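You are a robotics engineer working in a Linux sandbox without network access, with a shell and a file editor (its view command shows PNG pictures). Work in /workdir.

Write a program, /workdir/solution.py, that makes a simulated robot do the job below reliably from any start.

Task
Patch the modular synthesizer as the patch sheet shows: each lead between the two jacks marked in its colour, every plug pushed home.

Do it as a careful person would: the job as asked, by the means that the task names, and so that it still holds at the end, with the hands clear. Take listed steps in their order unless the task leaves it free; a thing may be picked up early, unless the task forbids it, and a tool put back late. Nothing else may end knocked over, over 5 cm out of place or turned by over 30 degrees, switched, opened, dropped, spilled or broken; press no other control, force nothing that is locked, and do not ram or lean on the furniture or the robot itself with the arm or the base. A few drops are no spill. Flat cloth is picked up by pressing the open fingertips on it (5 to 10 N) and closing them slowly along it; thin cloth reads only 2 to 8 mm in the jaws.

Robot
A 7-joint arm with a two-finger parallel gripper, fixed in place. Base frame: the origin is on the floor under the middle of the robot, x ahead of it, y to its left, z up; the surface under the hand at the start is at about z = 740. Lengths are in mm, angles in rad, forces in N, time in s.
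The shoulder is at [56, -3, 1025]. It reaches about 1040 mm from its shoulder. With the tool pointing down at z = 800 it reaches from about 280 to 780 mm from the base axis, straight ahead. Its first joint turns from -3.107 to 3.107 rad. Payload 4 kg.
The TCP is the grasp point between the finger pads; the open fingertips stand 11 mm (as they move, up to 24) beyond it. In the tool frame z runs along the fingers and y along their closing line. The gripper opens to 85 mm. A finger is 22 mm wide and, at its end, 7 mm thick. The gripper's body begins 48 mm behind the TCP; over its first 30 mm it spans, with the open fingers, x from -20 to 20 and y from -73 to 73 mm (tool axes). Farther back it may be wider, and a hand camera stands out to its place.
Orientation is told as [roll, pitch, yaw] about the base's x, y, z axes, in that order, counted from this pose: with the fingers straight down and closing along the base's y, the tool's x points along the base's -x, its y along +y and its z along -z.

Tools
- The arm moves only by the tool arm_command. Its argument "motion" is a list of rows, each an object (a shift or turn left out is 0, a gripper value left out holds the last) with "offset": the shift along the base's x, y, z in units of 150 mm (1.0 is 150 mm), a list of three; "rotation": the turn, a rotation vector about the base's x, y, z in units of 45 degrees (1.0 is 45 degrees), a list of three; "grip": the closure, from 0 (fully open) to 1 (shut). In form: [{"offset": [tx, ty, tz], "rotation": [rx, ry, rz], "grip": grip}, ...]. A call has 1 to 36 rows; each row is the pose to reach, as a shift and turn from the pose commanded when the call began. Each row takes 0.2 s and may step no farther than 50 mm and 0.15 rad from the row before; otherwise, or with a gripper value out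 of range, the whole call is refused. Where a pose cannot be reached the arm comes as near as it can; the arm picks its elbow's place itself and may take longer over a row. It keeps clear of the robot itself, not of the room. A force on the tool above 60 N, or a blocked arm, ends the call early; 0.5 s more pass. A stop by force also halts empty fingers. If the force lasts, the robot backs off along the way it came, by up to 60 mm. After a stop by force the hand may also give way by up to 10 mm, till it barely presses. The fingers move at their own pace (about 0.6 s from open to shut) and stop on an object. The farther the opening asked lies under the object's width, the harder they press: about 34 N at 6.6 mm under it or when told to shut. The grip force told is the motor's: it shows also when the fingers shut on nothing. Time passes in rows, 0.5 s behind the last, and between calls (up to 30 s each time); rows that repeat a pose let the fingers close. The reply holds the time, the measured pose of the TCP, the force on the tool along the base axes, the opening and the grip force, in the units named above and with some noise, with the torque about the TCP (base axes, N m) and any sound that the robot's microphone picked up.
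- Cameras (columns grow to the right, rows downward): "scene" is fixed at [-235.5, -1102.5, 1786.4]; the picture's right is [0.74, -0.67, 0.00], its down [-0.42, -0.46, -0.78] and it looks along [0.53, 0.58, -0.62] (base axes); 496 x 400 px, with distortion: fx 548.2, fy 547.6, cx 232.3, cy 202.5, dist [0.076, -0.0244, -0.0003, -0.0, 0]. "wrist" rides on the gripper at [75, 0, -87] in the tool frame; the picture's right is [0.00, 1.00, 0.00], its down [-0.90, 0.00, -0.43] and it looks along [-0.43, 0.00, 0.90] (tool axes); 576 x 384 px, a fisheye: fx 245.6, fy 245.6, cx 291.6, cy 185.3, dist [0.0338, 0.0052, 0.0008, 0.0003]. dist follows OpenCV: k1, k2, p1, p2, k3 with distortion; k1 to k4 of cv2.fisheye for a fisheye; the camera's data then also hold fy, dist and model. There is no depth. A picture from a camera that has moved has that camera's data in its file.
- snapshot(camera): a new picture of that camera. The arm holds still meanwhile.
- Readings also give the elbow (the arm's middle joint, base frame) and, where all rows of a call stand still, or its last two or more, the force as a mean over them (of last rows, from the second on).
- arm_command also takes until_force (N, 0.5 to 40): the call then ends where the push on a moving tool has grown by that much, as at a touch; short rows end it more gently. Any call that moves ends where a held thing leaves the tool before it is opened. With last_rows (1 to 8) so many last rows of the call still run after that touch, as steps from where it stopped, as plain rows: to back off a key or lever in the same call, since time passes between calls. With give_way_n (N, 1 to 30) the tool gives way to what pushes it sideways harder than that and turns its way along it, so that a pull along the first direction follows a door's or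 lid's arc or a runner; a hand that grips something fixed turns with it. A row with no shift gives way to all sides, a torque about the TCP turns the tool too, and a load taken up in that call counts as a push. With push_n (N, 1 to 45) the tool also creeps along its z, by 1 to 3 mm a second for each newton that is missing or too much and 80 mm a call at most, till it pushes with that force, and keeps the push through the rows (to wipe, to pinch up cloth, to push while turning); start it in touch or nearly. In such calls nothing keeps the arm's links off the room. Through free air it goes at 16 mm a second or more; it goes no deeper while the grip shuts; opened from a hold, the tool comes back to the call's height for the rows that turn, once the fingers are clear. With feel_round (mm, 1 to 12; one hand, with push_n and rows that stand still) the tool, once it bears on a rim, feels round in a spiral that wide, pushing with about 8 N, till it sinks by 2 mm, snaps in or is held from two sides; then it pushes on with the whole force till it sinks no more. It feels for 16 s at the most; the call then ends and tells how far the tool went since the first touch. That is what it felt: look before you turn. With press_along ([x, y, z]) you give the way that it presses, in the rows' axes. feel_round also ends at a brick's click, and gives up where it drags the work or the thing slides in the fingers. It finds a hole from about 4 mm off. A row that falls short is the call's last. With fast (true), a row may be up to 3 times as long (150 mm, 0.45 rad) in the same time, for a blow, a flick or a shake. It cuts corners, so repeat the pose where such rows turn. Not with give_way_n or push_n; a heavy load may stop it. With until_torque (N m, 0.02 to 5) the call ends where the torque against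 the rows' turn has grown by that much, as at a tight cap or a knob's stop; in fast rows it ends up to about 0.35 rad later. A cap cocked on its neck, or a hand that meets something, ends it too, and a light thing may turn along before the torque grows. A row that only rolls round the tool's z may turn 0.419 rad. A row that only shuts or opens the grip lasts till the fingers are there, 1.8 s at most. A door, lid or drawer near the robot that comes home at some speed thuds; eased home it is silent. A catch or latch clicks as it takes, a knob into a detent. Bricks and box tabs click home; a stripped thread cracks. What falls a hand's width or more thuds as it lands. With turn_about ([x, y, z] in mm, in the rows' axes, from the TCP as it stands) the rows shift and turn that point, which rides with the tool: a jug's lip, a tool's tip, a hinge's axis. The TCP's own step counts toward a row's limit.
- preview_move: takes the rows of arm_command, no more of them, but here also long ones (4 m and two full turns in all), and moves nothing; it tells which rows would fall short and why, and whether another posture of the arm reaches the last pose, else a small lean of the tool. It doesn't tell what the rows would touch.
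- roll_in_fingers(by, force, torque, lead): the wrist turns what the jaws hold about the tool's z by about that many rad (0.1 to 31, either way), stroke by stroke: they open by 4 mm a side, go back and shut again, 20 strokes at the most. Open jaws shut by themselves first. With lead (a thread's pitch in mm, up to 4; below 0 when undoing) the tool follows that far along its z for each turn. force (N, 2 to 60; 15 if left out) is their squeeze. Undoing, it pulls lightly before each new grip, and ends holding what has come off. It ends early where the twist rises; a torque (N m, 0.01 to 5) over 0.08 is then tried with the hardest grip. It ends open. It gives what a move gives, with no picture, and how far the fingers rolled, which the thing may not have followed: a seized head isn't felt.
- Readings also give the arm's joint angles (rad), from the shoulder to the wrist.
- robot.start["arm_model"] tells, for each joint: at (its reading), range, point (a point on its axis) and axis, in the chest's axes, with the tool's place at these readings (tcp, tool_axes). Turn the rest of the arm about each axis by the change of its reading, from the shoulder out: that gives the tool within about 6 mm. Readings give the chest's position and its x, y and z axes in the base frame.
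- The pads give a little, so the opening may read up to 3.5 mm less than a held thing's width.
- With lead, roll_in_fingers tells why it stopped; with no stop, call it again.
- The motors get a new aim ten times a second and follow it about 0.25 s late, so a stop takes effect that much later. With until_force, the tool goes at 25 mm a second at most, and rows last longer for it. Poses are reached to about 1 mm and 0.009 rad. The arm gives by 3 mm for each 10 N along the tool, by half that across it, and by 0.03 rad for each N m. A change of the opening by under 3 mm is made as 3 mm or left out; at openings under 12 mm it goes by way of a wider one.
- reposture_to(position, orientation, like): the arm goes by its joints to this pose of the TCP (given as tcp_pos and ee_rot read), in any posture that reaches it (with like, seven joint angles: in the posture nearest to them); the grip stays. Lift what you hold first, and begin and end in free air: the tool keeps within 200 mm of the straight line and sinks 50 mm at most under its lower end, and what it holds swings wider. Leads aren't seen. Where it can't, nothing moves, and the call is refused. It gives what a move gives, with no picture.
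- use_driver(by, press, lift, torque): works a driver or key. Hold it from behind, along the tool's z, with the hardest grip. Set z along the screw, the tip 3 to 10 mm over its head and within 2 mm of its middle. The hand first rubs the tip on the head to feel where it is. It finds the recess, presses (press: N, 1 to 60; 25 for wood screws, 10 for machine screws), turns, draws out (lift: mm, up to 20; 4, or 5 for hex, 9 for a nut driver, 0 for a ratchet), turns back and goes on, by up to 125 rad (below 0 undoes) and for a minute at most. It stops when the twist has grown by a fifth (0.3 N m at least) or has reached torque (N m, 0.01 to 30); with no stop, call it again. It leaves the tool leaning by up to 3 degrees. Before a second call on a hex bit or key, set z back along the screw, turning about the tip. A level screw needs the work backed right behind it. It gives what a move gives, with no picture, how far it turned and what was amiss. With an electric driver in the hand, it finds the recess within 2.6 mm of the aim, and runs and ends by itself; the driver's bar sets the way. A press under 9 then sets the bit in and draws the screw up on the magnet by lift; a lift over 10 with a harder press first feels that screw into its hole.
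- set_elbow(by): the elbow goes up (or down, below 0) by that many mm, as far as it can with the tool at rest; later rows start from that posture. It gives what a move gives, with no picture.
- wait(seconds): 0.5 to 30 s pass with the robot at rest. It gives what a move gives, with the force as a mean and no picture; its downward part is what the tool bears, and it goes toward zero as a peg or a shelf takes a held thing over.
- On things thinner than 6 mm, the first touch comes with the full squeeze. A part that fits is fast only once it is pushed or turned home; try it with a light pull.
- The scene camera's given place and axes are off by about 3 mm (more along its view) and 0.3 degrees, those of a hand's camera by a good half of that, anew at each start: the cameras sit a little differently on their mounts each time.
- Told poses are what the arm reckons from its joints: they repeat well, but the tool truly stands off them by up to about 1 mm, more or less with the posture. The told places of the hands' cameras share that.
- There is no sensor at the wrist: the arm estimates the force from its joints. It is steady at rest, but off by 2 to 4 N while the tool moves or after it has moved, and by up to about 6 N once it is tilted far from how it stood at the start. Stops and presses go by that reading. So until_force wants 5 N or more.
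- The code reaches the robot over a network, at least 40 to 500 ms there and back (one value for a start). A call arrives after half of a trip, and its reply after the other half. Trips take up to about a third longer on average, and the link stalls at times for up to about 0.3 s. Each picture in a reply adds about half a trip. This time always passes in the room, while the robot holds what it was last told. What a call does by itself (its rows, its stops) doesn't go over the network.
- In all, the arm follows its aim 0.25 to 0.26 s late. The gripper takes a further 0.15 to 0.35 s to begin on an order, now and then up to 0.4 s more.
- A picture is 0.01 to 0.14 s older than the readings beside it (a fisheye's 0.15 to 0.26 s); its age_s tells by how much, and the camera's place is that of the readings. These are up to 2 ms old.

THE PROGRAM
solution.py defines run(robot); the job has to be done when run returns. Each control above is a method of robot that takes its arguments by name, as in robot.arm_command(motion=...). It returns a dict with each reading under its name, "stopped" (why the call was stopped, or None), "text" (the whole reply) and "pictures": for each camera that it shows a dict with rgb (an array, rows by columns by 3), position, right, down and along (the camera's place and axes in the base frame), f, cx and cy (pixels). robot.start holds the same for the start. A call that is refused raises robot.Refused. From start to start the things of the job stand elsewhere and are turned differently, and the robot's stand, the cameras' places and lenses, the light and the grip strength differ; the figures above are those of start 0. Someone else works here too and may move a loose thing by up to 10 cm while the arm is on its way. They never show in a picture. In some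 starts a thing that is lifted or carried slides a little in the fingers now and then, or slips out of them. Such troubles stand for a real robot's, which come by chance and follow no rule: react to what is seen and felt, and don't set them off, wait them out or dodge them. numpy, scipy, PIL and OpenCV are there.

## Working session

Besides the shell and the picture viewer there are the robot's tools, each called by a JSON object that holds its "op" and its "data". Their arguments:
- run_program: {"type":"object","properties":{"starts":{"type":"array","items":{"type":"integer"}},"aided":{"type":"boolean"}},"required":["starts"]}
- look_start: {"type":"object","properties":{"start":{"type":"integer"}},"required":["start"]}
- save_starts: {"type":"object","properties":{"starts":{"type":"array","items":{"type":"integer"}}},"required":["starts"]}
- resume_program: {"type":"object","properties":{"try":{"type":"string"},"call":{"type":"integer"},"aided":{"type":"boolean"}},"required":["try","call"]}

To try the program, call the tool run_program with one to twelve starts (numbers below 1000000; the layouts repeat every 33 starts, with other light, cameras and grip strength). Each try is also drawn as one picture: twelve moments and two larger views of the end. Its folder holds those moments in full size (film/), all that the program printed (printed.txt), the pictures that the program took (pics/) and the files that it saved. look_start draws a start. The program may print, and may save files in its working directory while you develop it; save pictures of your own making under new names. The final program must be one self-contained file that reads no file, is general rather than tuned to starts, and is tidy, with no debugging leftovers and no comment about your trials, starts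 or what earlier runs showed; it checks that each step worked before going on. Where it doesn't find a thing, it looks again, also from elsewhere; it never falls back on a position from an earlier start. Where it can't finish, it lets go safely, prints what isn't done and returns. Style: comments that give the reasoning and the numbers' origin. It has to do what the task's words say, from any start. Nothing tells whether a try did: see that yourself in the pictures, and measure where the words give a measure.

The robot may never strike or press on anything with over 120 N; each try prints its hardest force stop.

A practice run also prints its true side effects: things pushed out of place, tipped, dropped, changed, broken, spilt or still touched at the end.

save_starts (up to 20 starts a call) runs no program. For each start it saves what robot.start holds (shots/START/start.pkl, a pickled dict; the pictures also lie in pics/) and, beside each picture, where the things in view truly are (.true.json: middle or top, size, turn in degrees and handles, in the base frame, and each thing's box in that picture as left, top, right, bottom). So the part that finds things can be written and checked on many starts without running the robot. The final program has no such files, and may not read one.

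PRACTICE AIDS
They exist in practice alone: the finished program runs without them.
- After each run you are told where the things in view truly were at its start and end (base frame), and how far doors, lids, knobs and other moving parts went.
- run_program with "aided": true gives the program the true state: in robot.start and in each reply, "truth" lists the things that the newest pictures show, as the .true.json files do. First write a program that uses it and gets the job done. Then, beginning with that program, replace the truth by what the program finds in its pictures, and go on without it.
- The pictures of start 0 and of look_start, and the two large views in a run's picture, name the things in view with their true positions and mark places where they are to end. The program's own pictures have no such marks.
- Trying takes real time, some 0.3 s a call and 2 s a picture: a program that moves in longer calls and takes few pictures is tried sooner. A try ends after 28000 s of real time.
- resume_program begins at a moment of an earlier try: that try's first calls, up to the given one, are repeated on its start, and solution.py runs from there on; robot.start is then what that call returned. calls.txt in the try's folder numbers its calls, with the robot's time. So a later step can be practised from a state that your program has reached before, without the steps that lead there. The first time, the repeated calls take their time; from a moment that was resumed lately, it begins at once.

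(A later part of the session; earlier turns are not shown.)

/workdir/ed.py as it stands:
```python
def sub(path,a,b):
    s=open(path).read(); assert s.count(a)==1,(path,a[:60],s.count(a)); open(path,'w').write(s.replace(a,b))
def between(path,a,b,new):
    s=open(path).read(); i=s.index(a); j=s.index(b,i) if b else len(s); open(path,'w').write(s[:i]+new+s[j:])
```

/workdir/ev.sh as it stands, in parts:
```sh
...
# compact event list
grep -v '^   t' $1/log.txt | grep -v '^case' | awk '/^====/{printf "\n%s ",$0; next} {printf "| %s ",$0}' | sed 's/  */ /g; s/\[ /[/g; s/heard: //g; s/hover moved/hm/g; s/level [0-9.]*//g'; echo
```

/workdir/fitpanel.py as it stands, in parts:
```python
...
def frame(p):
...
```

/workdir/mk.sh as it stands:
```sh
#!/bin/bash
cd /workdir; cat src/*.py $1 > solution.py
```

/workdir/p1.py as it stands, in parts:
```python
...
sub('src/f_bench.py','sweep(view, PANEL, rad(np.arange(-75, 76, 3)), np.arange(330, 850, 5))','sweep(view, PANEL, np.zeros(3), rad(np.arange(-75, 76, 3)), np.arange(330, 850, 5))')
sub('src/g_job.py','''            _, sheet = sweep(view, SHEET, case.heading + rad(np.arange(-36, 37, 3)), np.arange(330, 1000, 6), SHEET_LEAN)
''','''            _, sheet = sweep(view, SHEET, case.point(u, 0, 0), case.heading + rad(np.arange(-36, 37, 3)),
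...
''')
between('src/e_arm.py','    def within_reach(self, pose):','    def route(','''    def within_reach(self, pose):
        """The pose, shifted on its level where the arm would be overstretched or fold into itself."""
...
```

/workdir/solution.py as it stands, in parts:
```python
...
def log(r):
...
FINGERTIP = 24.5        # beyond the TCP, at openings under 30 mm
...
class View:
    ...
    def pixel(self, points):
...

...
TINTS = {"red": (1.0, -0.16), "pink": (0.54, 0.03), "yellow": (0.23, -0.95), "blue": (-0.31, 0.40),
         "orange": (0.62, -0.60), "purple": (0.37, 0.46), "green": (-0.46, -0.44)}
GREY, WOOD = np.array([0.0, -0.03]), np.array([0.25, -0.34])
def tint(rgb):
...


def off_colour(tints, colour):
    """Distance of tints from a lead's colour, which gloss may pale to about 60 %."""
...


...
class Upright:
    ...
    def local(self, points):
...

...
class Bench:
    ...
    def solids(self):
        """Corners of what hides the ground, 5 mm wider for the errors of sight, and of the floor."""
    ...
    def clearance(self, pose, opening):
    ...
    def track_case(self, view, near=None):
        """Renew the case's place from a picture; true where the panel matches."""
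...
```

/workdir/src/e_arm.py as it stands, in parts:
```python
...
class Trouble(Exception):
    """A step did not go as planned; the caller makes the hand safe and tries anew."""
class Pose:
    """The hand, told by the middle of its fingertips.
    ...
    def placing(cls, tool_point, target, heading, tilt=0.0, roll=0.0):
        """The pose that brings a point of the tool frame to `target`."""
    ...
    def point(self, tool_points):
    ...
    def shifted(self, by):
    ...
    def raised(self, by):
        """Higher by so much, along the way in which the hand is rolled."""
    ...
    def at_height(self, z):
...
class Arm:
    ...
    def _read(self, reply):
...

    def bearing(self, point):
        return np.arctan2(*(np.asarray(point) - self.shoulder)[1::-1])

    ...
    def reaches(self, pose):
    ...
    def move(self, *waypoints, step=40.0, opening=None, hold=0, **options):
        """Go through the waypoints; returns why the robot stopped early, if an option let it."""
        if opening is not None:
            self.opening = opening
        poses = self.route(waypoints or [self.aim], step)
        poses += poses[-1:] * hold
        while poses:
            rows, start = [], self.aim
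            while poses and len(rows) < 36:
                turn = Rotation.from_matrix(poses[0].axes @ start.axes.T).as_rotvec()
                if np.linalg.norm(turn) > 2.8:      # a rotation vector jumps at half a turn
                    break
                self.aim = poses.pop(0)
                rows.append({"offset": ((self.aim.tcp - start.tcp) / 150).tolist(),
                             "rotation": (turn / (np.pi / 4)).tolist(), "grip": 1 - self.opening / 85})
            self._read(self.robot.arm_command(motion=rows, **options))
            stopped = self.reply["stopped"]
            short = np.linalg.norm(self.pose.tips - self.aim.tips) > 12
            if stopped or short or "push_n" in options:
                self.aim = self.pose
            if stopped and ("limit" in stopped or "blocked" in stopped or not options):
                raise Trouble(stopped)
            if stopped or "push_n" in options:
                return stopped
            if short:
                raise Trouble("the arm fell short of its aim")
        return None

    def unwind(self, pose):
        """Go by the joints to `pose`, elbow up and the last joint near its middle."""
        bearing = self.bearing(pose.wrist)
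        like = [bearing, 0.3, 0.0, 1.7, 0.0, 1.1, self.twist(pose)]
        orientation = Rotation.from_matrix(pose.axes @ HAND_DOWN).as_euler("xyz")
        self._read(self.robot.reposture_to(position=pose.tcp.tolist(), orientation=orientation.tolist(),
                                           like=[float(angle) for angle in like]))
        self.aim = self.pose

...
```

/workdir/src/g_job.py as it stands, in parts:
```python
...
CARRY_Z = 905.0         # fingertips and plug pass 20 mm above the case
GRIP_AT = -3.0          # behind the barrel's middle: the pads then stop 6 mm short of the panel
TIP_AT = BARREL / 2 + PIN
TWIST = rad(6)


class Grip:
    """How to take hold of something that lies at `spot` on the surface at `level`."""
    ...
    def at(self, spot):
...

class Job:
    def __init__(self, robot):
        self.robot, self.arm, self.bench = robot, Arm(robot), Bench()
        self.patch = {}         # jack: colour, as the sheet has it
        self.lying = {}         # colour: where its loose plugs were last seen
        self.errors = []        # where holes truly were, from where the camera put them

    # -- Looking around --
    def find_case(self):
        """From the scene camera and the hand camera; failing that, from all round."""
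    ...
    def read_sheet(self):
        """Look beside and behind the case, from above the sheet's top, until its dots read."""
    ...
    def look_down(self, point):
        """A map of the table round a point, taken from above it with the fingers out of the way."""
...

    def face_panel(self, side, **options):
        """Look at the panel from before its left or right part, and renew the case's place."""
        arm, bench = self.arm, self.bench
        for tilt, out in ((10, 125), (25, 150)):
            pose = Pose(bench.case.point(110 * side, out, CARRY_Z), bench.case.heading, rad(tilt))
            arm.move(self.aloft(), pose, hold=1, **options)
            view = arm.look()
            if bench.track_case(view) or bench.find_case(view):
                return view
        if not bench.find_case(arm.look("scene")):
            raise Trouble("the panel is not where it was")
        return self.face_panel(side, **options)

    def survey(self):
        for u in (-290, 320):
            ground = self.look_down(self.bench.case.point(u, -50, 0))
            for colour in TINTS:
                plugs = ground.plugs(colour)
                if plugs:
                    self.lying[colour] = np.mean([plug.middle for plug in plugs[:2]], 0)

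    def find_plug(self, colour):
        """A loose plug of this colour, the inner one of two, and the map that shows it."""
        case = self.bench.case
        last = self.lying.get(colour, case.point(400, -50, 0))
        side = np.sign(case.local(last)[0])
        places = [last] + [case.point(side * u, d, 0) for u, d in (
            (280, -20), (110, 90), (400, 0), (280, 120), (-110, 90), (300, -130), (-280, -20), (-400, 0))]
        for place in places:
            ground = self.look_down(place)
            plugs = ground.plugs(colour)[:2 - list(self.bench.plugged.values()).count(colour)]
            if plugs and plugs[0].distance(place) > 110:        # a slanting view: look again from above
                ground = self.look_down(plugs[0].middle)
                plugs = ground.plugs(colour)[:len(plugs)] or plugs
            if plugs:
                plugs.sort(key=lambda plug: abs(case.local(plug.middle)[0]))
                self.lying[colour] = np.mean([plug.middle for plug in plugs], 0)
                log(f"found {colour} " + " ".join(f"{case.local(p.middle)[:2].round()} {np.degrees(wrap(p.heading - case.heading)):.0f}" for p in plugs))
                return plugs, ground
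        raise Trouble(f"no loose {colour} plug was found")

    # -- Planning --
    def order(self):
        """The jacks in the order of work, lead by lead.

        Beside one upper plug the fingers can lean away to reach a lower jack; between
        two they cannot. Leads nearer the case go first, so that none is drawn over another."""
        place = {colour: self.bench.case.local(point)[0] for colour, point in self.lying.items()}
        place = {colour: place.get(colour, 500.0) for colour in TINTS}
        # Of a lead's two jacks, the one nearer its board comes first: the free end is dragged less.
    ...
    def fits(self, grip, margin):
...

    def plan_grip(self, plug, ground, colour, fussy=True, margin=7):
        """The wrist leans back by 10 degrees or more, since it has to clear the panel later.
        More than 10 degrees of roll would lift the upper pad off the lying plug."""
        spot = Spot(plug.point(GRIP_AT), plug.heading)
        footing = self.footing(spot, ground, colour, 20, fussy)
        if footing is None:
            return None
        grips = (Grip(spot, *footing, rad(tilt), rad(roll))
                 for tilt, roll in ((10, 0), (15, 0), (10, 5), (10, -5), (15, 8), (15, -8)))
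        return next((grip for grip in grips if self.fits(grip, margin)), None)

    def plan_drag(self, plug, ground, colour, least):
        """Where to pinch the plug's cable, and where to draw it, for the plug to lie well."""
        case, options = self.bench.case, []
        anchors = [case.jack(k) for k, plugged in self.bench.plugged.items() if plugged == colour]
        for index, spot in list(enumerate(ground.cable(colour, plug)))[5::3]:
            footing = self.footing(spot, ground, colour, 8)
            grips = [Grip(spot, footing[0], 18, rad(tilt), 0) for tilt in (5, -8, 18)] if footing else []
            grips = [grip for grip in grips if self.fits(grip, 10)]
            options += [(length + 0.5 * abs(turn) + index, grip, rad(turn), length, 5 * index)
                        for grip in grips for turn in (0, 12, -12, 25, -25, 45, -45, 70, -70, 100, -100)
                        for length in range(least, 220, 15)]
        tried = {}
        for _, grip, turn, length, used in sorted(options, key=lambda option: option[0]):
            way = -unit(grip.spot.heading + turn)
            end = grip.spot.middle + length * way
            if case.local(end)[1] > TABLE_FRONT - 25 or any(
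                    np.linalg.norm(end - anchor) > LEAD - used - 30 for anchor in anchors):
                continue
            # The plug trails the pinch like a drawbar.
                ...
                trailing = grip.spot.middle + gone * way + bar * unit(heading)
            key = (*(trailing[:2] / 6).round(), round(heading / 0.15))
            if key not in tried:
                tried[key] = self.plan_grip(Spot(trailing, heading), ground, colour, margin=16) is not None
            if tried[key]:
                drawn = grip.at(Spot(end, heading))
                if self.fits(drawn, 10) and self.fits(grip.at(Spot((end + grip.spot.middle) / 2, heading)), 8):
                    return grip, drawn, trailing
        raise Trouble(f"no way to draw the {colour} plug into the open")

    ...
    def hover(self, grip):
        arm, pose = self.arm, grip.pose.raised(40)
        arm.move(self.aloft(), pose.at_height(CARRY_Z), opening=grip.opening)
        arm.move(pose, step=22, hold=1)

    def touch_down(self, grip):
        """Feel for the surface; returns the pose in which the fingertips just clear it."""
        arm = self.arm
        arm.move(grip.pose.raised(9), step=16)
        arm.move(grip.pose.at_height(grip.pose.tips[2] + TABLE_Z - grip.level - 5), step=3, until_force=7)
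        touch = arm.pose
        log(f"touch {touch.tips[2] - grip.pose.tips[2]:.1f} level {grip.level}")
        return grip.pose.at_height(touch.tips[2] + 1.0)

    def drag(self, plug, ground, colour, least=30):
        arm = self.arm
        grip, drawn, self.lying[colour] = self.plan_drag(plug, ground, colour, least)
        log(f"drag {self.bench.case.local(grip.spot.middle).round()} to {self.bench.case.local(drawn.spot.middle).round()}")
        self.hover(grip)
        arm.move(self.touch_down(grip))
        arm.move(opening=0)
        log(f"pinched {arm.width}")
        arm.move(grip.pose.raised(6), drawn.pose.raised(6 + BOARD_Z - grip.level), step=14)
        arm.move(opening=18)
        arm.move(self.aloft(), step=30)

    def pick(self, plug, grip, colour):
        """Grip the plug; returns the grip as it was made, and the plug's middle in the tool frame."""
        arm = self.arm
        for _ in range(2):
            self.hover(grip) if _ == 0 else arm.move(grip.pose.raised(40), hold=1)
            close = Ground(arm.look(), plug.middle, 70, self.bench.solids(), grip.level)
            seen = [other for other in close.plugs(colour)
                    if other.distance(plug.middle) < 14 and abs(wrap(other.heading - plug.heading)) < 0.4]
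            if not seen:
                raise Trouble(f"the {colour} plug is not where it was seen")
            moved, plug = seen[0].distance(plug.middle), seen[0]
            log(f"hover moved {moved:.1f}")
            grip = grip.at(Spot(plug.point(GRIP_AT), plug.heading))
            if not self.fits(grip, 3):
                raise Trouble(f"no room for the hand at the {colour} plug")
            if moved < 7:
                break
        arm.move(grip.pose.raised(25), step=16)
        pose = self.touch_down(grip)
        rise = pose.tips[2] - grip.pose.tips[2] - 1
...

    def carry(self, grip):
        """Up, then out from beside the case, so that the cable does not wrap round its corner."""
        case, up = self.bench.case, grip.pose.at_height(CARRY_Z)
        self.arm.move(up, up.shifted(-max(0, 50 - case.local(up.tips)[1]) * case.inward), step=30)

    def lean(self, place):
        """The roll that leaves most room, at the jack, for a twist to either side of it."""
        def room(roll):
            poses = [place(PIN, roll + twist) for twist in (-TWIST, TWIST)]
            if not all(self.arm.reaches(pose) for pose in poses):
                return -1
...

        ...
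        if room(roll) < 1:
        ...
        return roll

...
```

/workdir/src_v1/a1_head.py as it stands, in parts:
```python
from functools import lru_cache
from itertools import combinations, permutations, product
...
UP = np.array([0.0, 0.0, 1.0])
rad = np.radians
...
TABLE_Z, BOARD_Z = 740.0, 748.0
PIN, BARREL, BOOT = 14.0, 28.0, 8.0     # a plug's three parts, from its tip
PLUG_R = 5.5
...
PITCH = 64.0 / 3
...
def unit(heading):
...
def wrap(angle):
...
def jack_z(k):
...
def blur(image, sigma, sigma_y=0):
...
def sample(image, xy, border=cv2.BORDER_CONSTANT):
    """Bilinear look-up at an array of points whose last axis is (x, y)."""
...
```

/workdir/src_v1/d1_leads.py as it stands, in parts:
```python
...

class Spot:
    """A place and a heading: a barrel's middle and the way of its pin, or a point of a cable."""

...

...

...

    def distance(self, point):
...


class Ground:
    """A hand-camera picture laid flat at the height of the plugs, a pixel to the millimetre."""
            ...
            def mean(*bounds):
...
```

View /workdir/v/a.png

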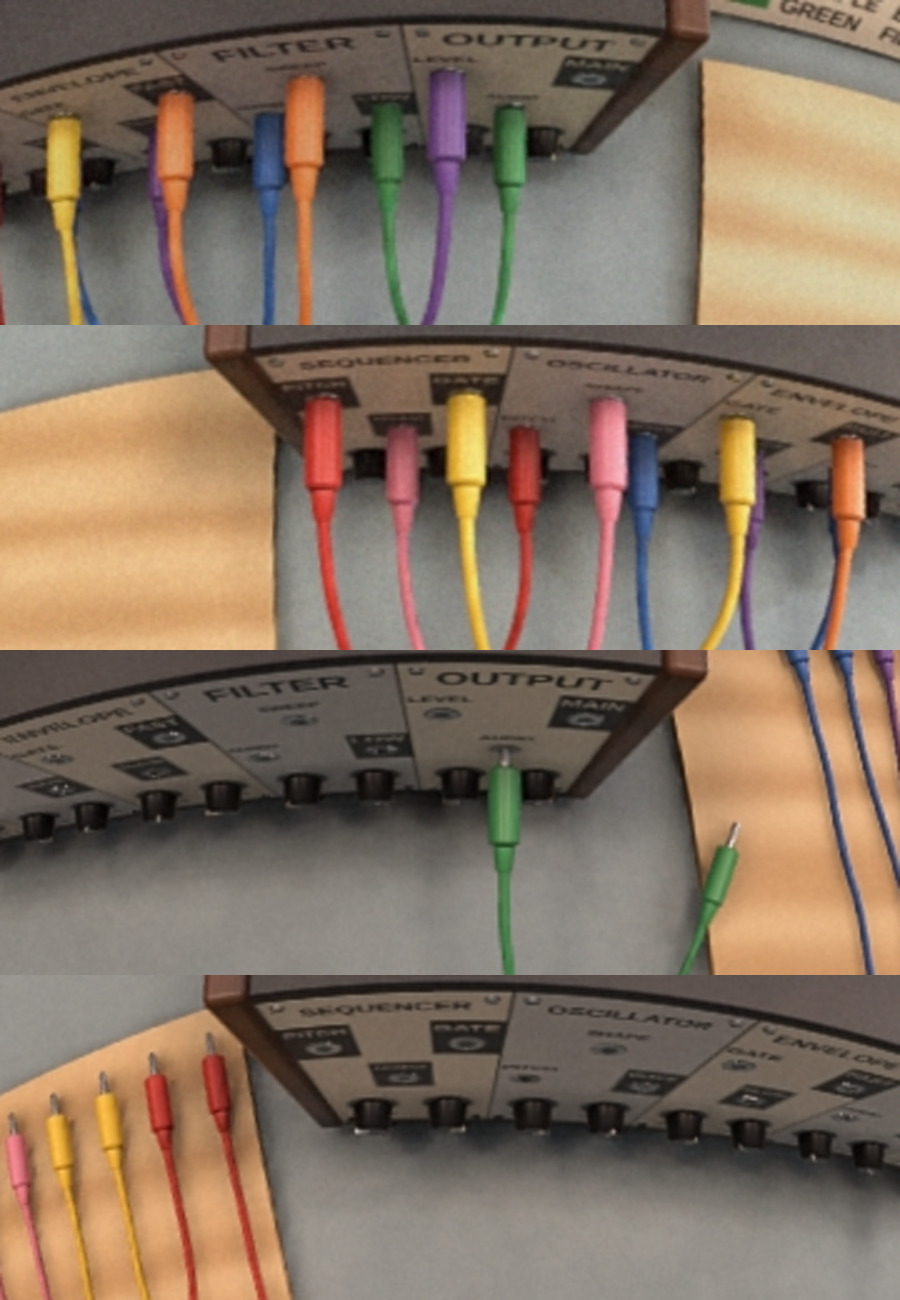

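```bash
cd /workdir; cat > p2.py <<'EOF'
from ed import *
J='src/g_job.py'
sub(J,'''        self.errors = []        # where holes truly were, from where the camera put them
''','''        self.errors = []        # where holes truly were, from where the camera put them
        self.phantoms = []      # places where a closer look showed no plug
''')
between(J,'    def face_panel(','    def survey(','''    def face_panel(self, u, **options):
        """Look down along the panel at `u`, and renew the case's place."""
        arm, bench = self.arm, self.bench
        for tilt, out, z in ((10, 125, CARRY_Z), (25, 150, CARRY_Z), (25, 150, 1000)):
            arm.move(self.aloft(), Pose(bench.case.point(u, out, z), bench.case.heading, rad(tilt)), hold=1, **options)
            view, was = arm.look(), bench.case.xy
            if not (bench.track_case(view) or bench.find_case(view)):
                bench.find_case(arm.look("scene"))
            elif np.linalg.norm(bench.case.xy - was) < 25:      # else it was moved: look from the right place
                return view
        raise Trouble("the panel is not where it was")

''')
between(J,'    def find_plug(','    # -- Planning --','''    def find_plugs(self, colour):
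        """The loose plugs of this colour, the inner one first, and the map that shows them."""
        case = self.bench.case
        loose = 2 - list(self.bench.plugged.values()).count(colour)

        def look(place):
            ground = self.look_down(place)
            plugs = [plug for plug in ground.plugs(colour) if all(plug.distance(p) > 12 for p in self.phantoms)]
            return plugs[:loose], ground

        last = self.lying.get(colour, case.point(400, -50, 0))
        side = np.sign(case.local(last)[0])
        for place in [last] + [case.point(side * u, d, 0) for u, d in SEARCH]:
            plugs, ground = look(place)
            if plugs and plugs[0].distance(place) > 110:        # a slanting view: look again from above
                plugs, ground = look(plugs[0].middle)
            if plugs:
                plugs.sort(key=lambda plug: abs(case.local(plug.middle)[0]))
                self.lying[colour] = np.mean([plug.middle for plug in plugs], 0)
                log(f"found {colour} " + " ".join(f"{case.local(p.middle)[:2].round()} {np.degrees(wrap(p.heading - case.heading)):.0f}" for p in plugs))
                return plugs, ground
        self.phantoms.clear()
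        raise Trouble(f"no loose {colour} plug was found")

    def gap(self, view, jack):
        """How much bare pin shows at a jack, or None where its plug is not in it."""
        outs = np.arange(30, -8, -0.25)
        ridge = self.bench.case.point(jack * PITCH + np.array([-2, 0, 2]), outs[:, None], jack_z(jack) + 5)
        end = barrel_end(view, self.patch[jack], ridge, outs < 14)
        barrel = tint(sample(view.rgb, view.pixel(ridge[outs > 14])))
        log(f"gap {jack} {None if end is None else outs[end]} {np.median(off_colour(barrel, self.patch[jack])):.2f}")
        return outs[end] - 1 if end is not None and np.median(off_colour(barrel, self.patch[jack])) < 0.18 else None

    def slip(self, view, colour, middle, tilt):
        """How far the held plug's shoulder shows ahead of where it should be."""
        axis, up = np.array([np.cos(tilt), 0, np.sin(tilt)]), np.array([np.sin(tilt), 0, -np.cos(tilt)])
        along = np.arange(2, 26, 0.25)
        # The camera looks back at the plug, so the shoulder's lower rim, beside the pin,
        # bounds it. That rim lies in shade, and its colour fades 1.3 mm early.
        rim = middle - 4.4 * up + along[:, None, None] * axis + np.outer([-3.3, 3.3], [0, 1, 0])
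        end = barrel_end(view, colour, view.tcp + rim @ view.tool_axes.T)
        return np.inf if end is None else along[end] + 1.3 - BARREL / 2

''')
between(J,'    def plan_grip(','    def plan_drag(','''    def plan_grip(self, plug, ground, colour, fussy=True, margin=7):
        """The wrist leans back by 10 degrees, since it has to clear the panel later. More
        lean, or a roll, lifts the pads off the lying plug, so these are a last resort."""
        spot = Spot(plug.point(GRIP_AT), plug.heading)
        footing = self.footing(spot, ground, colour, 20, fussy)
        if footing is None:
            return None
        leans = ((10, 0),) if fussy else ((10, 0), (15, 0), (10, 5), (10, -5), (20, 0))
        grips = (Grip(spot, *footing, rad(tilt), rad(roll)) for tilt, roll in leans)
        return next((grip for grip in grips if self.fits(grip, margin)), None)

''')
sub(J,'''    def plan_drag(self, plug, ground, colour, least):
        """Where to pinch the plug's cable, and where to draw it, for the plug to lie well."""''','''    def plan_drag(self, plug, ground, colour):
        """Where to pinch the plug's cable, where to draw it, and where the plug will then lie; or None."""''')
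sub(J,'range(least, 220, 15)','range(30, 220, 15)')
sub(J,'''        raise Trouble(f"no way to draw the {colour} plug into the open")''','''        return None''')
between(J,'    def touch_down(','    def carry(','''    def touch_down(self, grip):
        """Feel for the surface; returns how far above its expected level it was met."""
        arm = self.arm
        arm.move(grip.pose.raised(25), grip.pose.raised(9), step=12)
        arm.move(grip.pose.raised(TABLE_Z - grip.level - 5), step=3, until_force=7)
        rise = arm.pose.tips[2] - grip.pose.tips[2]
        log(f"touch {rise:.1f} level {grip.level}")
        # Closing brings the fingertips half a millimetre lower.
        arm.move(grip.pose.raised(rise + 0.5))
        return rise

    def drag(self, grip, drawn):
        arm = self.arm
        log(f"drag {self.bench.case.local(grip.spot.middle).round()} to {self.bench.case.local(drawn.spot.middle).round()}")
        self.hover(grip)
        self.touch_down(grip)
        arm.move(opening=0)
        log(f"pinched {arm.width}")
        if not 1 < arm.width < 4.8:
            raise Trouble(f"the fingers closed to {arm.width:.1f} mm, not on one cable")
        arm.move(grip.pose.raised(6), drawn.pose.raised(6 + BOARD_Z - grip.level), step=14)
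        self.let_go()

    def aim_at(self, plug, grip, colour):
        """Hover over the plug, and set the grip by a close look."""
        for _ in range(3):
            self.hover(grip)
            close = Ground(self.arm.look(), plug.middle, 70, self.bench.solids(), grip.level)
            seen = [other for other in close.plugs(colour)
                    if other.distance(plug.middle) < 14 and abs(wrap(other.heading - plug.heading)) < 0.4]
            if not seen:
                self.phantoms.append(plug.middle)
                break
            moved, plug = seen[0].distance(plug.middle), seen[0]
            log(f"hover moved {moved:.1f}")
            grip = grip.at(Spot(plug.point(GRIP_AT), plug.heading))
            if not self.fits(grip, 3):
                raise Trouble(f"no room for the hand at the {colour} plug")
            if moved < 7:
                return grip
        raise Trouble(f"the {colour} plug is not where it was seen")

    def pick(self, grip):
        """Take the plug; returns its middle in the tool frame."""
        arm = self.arm
        rise = self.touch_down(grip)
        if rise > 3 and abs(rise - (BOARD_Z - grip.level)) > 2:
            raise Trouble("a finger came down on something")
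        arm.move(opening=0)
        if not self.holds_plug():
            raise Trouble(f"the fingers closed to {arm.width:.1f} mm, not on one plug")
        middle = np.append(grip.spot.point(-GRIP_AT)[:2], grip.level + rise + PLUG_R)
        middle = (middle - arm.pose.tcp) @ arm.pose.axes
        log(f"picked w={arm.width} rise {rise:.1f} middle {middle.round(1)} tilt {np.degrees(grip.tilt):.0f} roll {np.degrees(grip.roll):.0f}")
        return middle * [1, 0, 1]

''')
sub(J,'''        arm.move(self.aloft(), pose.at_height(CARRY_Z), opening=grip.opening)
        arm.move(pose, step=22, hold=1)''','''        if np.linalg.norm(arm.aim.tips - pose.tips) > 20:
            arm.move(self.aloft(), pose.at_height(CARRY_Z), opening=grip.opening)
        arm.move(pose, step=22, hold=1, opening=grip.opening)''')
between(J,'    def lean(',None,'''    def lean(self, socket, tilts):
        """Set the hand's lean at the jack so that it has room for a twist to either side."""
        def room(lean):
            poses = [socket.leaning(*lean).pose(PIN, twist) for twist in (-TWIST, TWIST)]
            if not all(self.arm.reaches(pose) for pose in poses):
                return -1
            return min(3, *(self.bench.clearance(pose, 15) for pose in poses))

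        lean = max(product(tilts, rad([0, 5, -5, 15, -15, 20, -20, 25, -25])), key=room)
        log(f"room {room(lean):.1f} lean {np.degrees(lean).round()}")
        if room(lean) < 1:
            raise Trouble("no room for the fingers at the jack")
        return socket.leaning(*lean)

    def socket(self, jack, middle):
        hole = self.bench.case.jack(jack) + (np.median(self.errors, 0) if self.errors else 0)
        return Socket(hole, self.bench.case.heading, middle)

    def insert(self, jack, grip, middle):
        """Bring the held plug into its jack and home."""
        arm, colour = self.arm, self.patch[jack]
        self.carry(grip)
        for spiral in (5, 8):
            view = self.face_panel(110 * np.sign(self.bench.case.local(grip.spot.middle)[0]), step=30)
            slip = self.slip(view, colour, middle, grip.tilt)
            log(f"slip {slip:.1f} w={arm.width}")
            if not self.holds_plug() or abs(slip) > 4:
                raise Trouble(f"the {colour} plug has slipped in the fingers")
            socket = self.socket(jack, middle + slip * np.array([np.cos(grip.tilt), 0, np.sin(grip.tilt)]))
            socket = self.lean(socket, [grip.tilt])
            arm.move(socket.pose(-45).at_height(CARRY_Z), socket.pose(-10).at_height(CARRY_Z - 15), step=30)
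            if arm.move(socket.pose(-10), socket.pose(-5), step=5, hold=1, until_force=14):
                arm.move(socket.pose(-10).at_height(CARRY_Z), step=20)
                raise Trouble("the hand met something before the jack")
            rest = arm.force
            # The case slides from about 13 N on, so the hole is sought with less.
            arm.move(push_n=9, feel_round=spiral, press_along=socket.inward.tolist())
            depth = socket.depth(arm.pose)
            log(f"felt {jack} depth {depth:.1f} off {((arm.pose.point(socket.tip) - self.bench.case.jack(jack)) @ self.bench.case.axes.T).round(1)} {arm.heard}")
            if depth > 5:
                socket.hole = arm.pose.point(socket.tip) - depth * socket.inward
                self.errors.append(socket.hole - self.bench.case.jack(jack))
                return self.seat(jack, socket, rest)
            arm.move(socket.pose(-10), socket.pose(-10).at_height(CARRY_Z), step=12)
        raise Trouble(f"the {colour} plug did not find its jack")

    def regrip(self, jack, gap):
        """Take hold of a plug that stands out of its jack by `gap`, and seat it."""
        arm = self.arm
        self.bench.plugged.pop(jack, None)
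        # In the air the pads can reach well past the barrel's axis.
        socket = self.lean(self.socket(jack, np.array([-GRIP_AT, 0, FINGERTIP - 4])), rad([10, 30, 50]))
        pose = socket.pose(PIN - gap)
        above = pose.shifted(-45 * pose.axes[:, 2])
        arm.move(self.aloft(), above.at_height(max(CARRY_Z, above.tips[2])), opening=17)
        if arm.move(above, pose, step=5, hold=1, until_force=10):
            raise Trouble("the hand met something at the jack")
        rest = arm.force
        arm.move(opening=0)
        if not self.holds_plug():
            raise Trouble(f"the fingers closed to {arm.width:.1f} mm, not on one plug")
        self.seat(jack, socket, rest)

    def seat(self, jack, socket, rest):
        """Twist the plug to and fro under a steady push until it snaps home, and let go of it.

        Friction on the pin can hold more than the case's feet do, and the twist
        takes it away. The arm is the spring (about 6 mm to 10 N), so the case can
        never be pushed farther than the arm is sent."""
        arm, start = self.arm, socket.depth(self.arm.pose)

        def twist(swings, ahead):
            phases = np.arange(1, 6 * swings + 1) * np.pi / 3
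            arm.move(*(socket.pose(start, TWIST * np.sin(phase), NOD * np.sin(phase * 2 / 3) * (swings > 1))
                       .shifted(ahead) for phase in phases), hold=1)
            log(f"seat ahead {(ahead @ self.bench.case.axes.T).round(1)} F {((arm.force - rest) @ self.bench.case.axes.T).round(1)} depth {socket.depth(arm.pose):.1f} {arm.heard}")

        def toward(push):
            """The shift that brings the push to so many newtons, with no side force."""
            return np.clip(0.5 * (arm.force - rest + push * socket.inward), -3, 3)

        ahead = 7.5 * (socket.inward + 0.25 * UP)       # a level push also bears down, by about this share
        for push in (11, 12, 13, 14, 15):
            if "snap" in arm.heard or socket.depth(arm.pose) > PIN + 4:
                break
            twist(3, ahead)
            ahead += toward(9 if "snap" in arm.heard else push)
        snapped = "snap" in arm.heard
        if snapped:
            twist(1, ahead)     # the catch takes before the shoulder touches
        self.bench.plugged[jack] = self.patch[jack]
        arm.move(socket.pose(socket.depth(arm.pose)))
        arm.move(opening=15)
        arm.move(arm.aim.shifted(-60 * arm.aim.axes[:, 2]), step=20)
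        if not snapped:
            raise Trouble(f"the {self.patch[jack]} plug did not snap home")

    def holds_plug(self):
        return 8.5 < self.arm.width < 12.5

    def put_back(self, grip):
        """Lay a held plug down where it came from; it was flat and clear there."""
        arm, case = self.arm, self.bench.case
        aloft = self.aloft()
        arm.move(aloft, aloft.shifted(-max(0, 70 - case.local(aloft.tips)[1]) * case.inward),
                 grip.pose.at_height(CARRY_Z), grip.pose.raised(25), step=25)
        arm.move(grip.pose.raised(1), step=4, until_force=7)

    def let_go(self):
        self.arm.move(opening=max(18, self.arm.opening))
        self.arm.move(self.aloft(), step=25)

    def recover(self):
        """Empty the hand and lift it; each step is tried even if the one before failed."""
        steps = [self.let_go, self.let_go]
        if self.taken and self.holds_plug():
            steps.insert(0, partial(self.put_back, self.taken))
        self.taken = None
        for step in steps:
            with suppress(Trouble):
                step()

    def tidy_posture(self):
        """Long sweeps wind the arm's first and third joints against each other."""
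        arm, case = self.arm, self.bench.case
        if abs(arm.joints[2]) > 1.2 or abs(arm.joints[6] - arm.twist(arm.pose)) > 1.2:
            pose = Pose(case.point(case.local(arm.aim.tips)[0] / 2, 0, 1000), case.heading)
            arm.move(self.aloft(), arm.aim.at_height(1000))
            arm.unwind(pose)

    # -- The whole --
    def mend(self, jack):
        """Look at a jack and push its plug home if it stands out; true where a plug is home."""
        gap = self.gap(self.face_panel(jack * PITCH), jack)
        if gap is None:
            self.bench.plugged.pop(jack, None)
            return False
        self.bench.plugged[jack] = self.patch[jack]
        if gap > 2.5:
            self.regrip(jack, gap)
        return True

    def fetch(self, colour, stir):
        """A loose plug's grip, drawing the lead into the open first where needed or `stir` asks."""
        for drags in range(5):
            plugs, ground = self.find_plugs(colour)
            for plug in plugs:
                grip = None if stir and not drags else self.plan_grip(plug, ground, colour)
                plan = self.plan_drag(plug, ground, colour) if grip is None and drags < 4 else None
                if plan:
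                    self.lying[colour] = plan[2]
                    self.drag(*plan[:2])
                    break
                grip = grip or self.plan_grip(plug, ground, colour, fussy=False)
                if grip:
                    self.lying[colour] = next((other for other in plugs if other is not plug), plug).middle
                    return self.aim_at(plug, grip, colour)
            else:
                break
        raise Trouble(f"no way to take a {colour} plug")

    def plug_in(self, jack):
        """One plug, from the table into its jack; true when it is home."""
        self.phantoms.clear()
        for failures in range(6):
            try:
                self.tidy_posture()
                if failures and self.mend(jack):    # the failed try may have left the plug in the jack
                    return True
                grip = self.fetch(self.patch[jack], stir=failures in (2, 4))
                middle = self.pick(grip)
                self.taken = grip
                self.insert(jack, grip, middle)
                self.taken = None
                return True
            except Trouble as trouble:
                print(f"{self.patch[jack]} lead, jack {jack}: {trouble}")
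                log(f"TROUBLE {trouble}")
                self.recover()
        return False

    def unfinished(self):
        """The jacks whose plugs do not show home. From straight above, no plug hides another."""
        jacks = []
        for middle in (-5, 0, 5):
            view = self.face_panel(middle * PITCH, opening=85)
            gaps = {k: self.gap(view, k) for k in self.patch if abs(k - middle) <= 2}
            jacks += [k for k, gap in gaps.items() if gap is None or gap > 2.5]
        return jacks


def run(robot):
    job = Job(robot)
    job.find_case()
    job.read_sheet()
    case = job.bench.case
    job.arm.unwind(Pose(case.point(0, 40, 1040), case.heading))
    job.face_panel(-110)
    job.survey()
    order = job.order()
    log(order)
    for jack in order:
        log(f"==== jack {jack} {job.patch[jack]}")
        if not job.plug_in(jack):
            break
    log("==== check")
    print("missing", job.unfinished())
    job.arm.move(job.arm.aim.at_height(1000))
''')
sub(J,'''        self.phantoms = []      # places where a closer look showed no plug
''','''        self.phantoms = []      # places where a closer look showed no plug
        self.taken = None       # the grip by which the held plug was taken up
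''')
sub(J,'''TWIST = rad(6)
''','''TWIST, NOD = rad(6), rad(2)
# Where to look for a lost plug, as (u, d) on its own side: boards, then the table before the panel.
SEARCH = ((280, -20), (110, 90), (400, 0), (280, 120), (-110, 90), (300, -130), (-280, -20), (-400, 0))
''')
sub(J,'''class Job:
''','''class Socket:
    """A held plug at a hole; `middle` is the barrel's middle in the tool frame."""

    def __init__(self, hole, heading, middle, tilt=0.0, roll=0.0):
        self.hole, self.heading, self.middle, self.tilt, self.roll = hole, heading, middle, tilt, roll
        self.inward = unit(heading)
        self.tip = middle + TIP_AT * np.array([np.cos(tilt), 0, np.sin(tilt)])

    def leaning(self, tilt, roll):
        return Socket(self.hole, self.heading, self.middle, tilt, roll)

    def pose(self, depth, twist=0.0, nod=0.0):
        """The hand's pose with the pin's tip so deep in the hole."""
        return Pose.placing(self.tip, self.hole + depth * self.inward, self.heading, self.tilt + nod, self.roll + twist)

    def depth(self, pose):
        return (pose.point(self.tip) - self.hole) @ self.inward


class Job:
''')
sub('src/a1_head.py','from functools import lru_cache','from contextlib import suppress\nfrom functools import lru_cache, partial')
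sub('src/d1_leads.py','''class Spot:''','''def barrel_end(view, colour, track, where=True):
    """The row of a track of points at which a barrel's colour ends, or None."""
    way = TINTS[colour] - GREY
    share = ((tint(sample(view.rgb, view.pixel(track))) - GREY) @ way).mean(1) / (way @ way)
    fall = -np.gradient(blur(share[None], 3)[0]) * where
    return fall.argmax() if fall.max() > 0.02 else None


class Spot:''')
A='src/e_arm.py'
sub(A,'self._read(self.robot.arm_command(motion=rows, **options))','self._call("arm_command", motion=rows, **options)')
sub(A,'''        self._read(self.robot.reposture_to(position=pose.tcp.tolist(), orientation=orientation.tolist(),
                                           like=[float(angle) for angle in like]))''','''        self._call("reposture_to", position=pose.tcp.tolist(), orientation=orientation.tolist(),
                   like=[float(angle) for angle in like])''')
sub(A,'''    def bearing(self, point):''','''    def _call(self, control, **arguments):
        try:
            self._read(getattr(self.robot, control)(**arguments))
        except self.robot.Refused as refusal:
            self.aim = self.pose
            raise Trouble(f"the robot refused a move: {refusal}") from None

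    def bearing(self, point):''')
EOF
python3 p2.py; ./mk.sh; python3 -m pyflakes solution.py 2>&1 | head; sed -i 's/s\/level \[0-9.\]\*\/\/g/s\/level [0-9.]*\/\/g; s\/seat ahead \\[[^]]*\\]\/S\/g; s\/rise [^|]*middle\/m\/g; s\/ tilt 10 roll 0\/\/g; s\/| room 3.0 lean \\[10. 0.\\] \/\/g/' ev.sh; cat ev.sh
```

```text
python3.13: No module named pyflakes
#!/bin/bash
# compact event list
grep -v '^   t' $1/log.txt | grep -v '^case' | awk '/^====/{printf "\n%s ",$0; next} {printf "| %s ",$0}' | sed 's/  */ /g; s/\[ /[/g; s/heard: //g; s/hover moved/hm/g; s/level [0-9.]*//g; s/seat ahead \[[^]]*\]/S/g; s/rise [^|]*middle/m/g; s/ tilt 10 roll 0//g; s/| room 3.0 lean \[10. 0.\] //g'; echo
```

```bash
cd /workdir; cat > p3.py <<'EOF'
from ed import *
J='src/g_job.py'
sub(J,'''            if depth > 5:
''','''            if not self.holds_plug():
                raise Trouble(f"the {colour} plug has left the fingers")
            if depth > 5:
''')
sub(J,'''        arm, start = self.arm, socket.depth(self.arm.pose)
''','''        arm, start = self.arm, socket.depth(self.arm.pose)
        self.taken = None       # from here on, the jack holds the plug
''')
sub(J,'''                self.insert(jack, grip, middle)
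                self.taken = None
''','''                self.insert(jack, grip, middle)
''')
EOF
python3 p3.py; cat > names.py <<'EOF'
import ast,builtins,symtable,re
src=open('/workdir/solution.py').read()
top=symtable.symtable(src,'s','exec'); G={s.get_name() for s in top.get_symbols() if s.is_assigned() or s.is_imported() or s.is_namespace()}
def walk(t):
    for s in t.get_symbols():
        if s.is_global() and s.is_referenced() and s.get_name() not in G and not hasattr(builtins,s.get_name()): print('undefined',s.get_name(),t.get_name())
    for c in t.get_children(): walk(c)
walk(top)
T=ast.parse(src)
defs={n.name for n in ast.walk(T) if isinstance(n,ast.FunctionDef)}|{n.attr for n in ast.walk(T) if isinstance(n,ast.Attribute) and isinstance(n.ctx,ast.Store)}
for n in ast.walk(T):
    if isinstance(n,ast.Attribute) and isinstance(n.value,ast.Name) and n.value.id in('self','arm','job','bench','socket','grip','case') and n.attr not in defs: print('attr?',n.attr,n.lineno)
for g in sorted(G|{n.name for n in ast.walk(T) if isinstance(n,ast.FunctionDef)}):
    if len(re.findall(r'\b'+g+r'\b',src))<2: print('unused',g)
print('long',[i+1 for i,l in enumerate(src.splitlines()) if len(l)>120 and 'log(' not in l])
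EOF
./mk.sh; python3 names.py
```

```text
unused LOG
unused on_level
unused run
long [7, 8]
```

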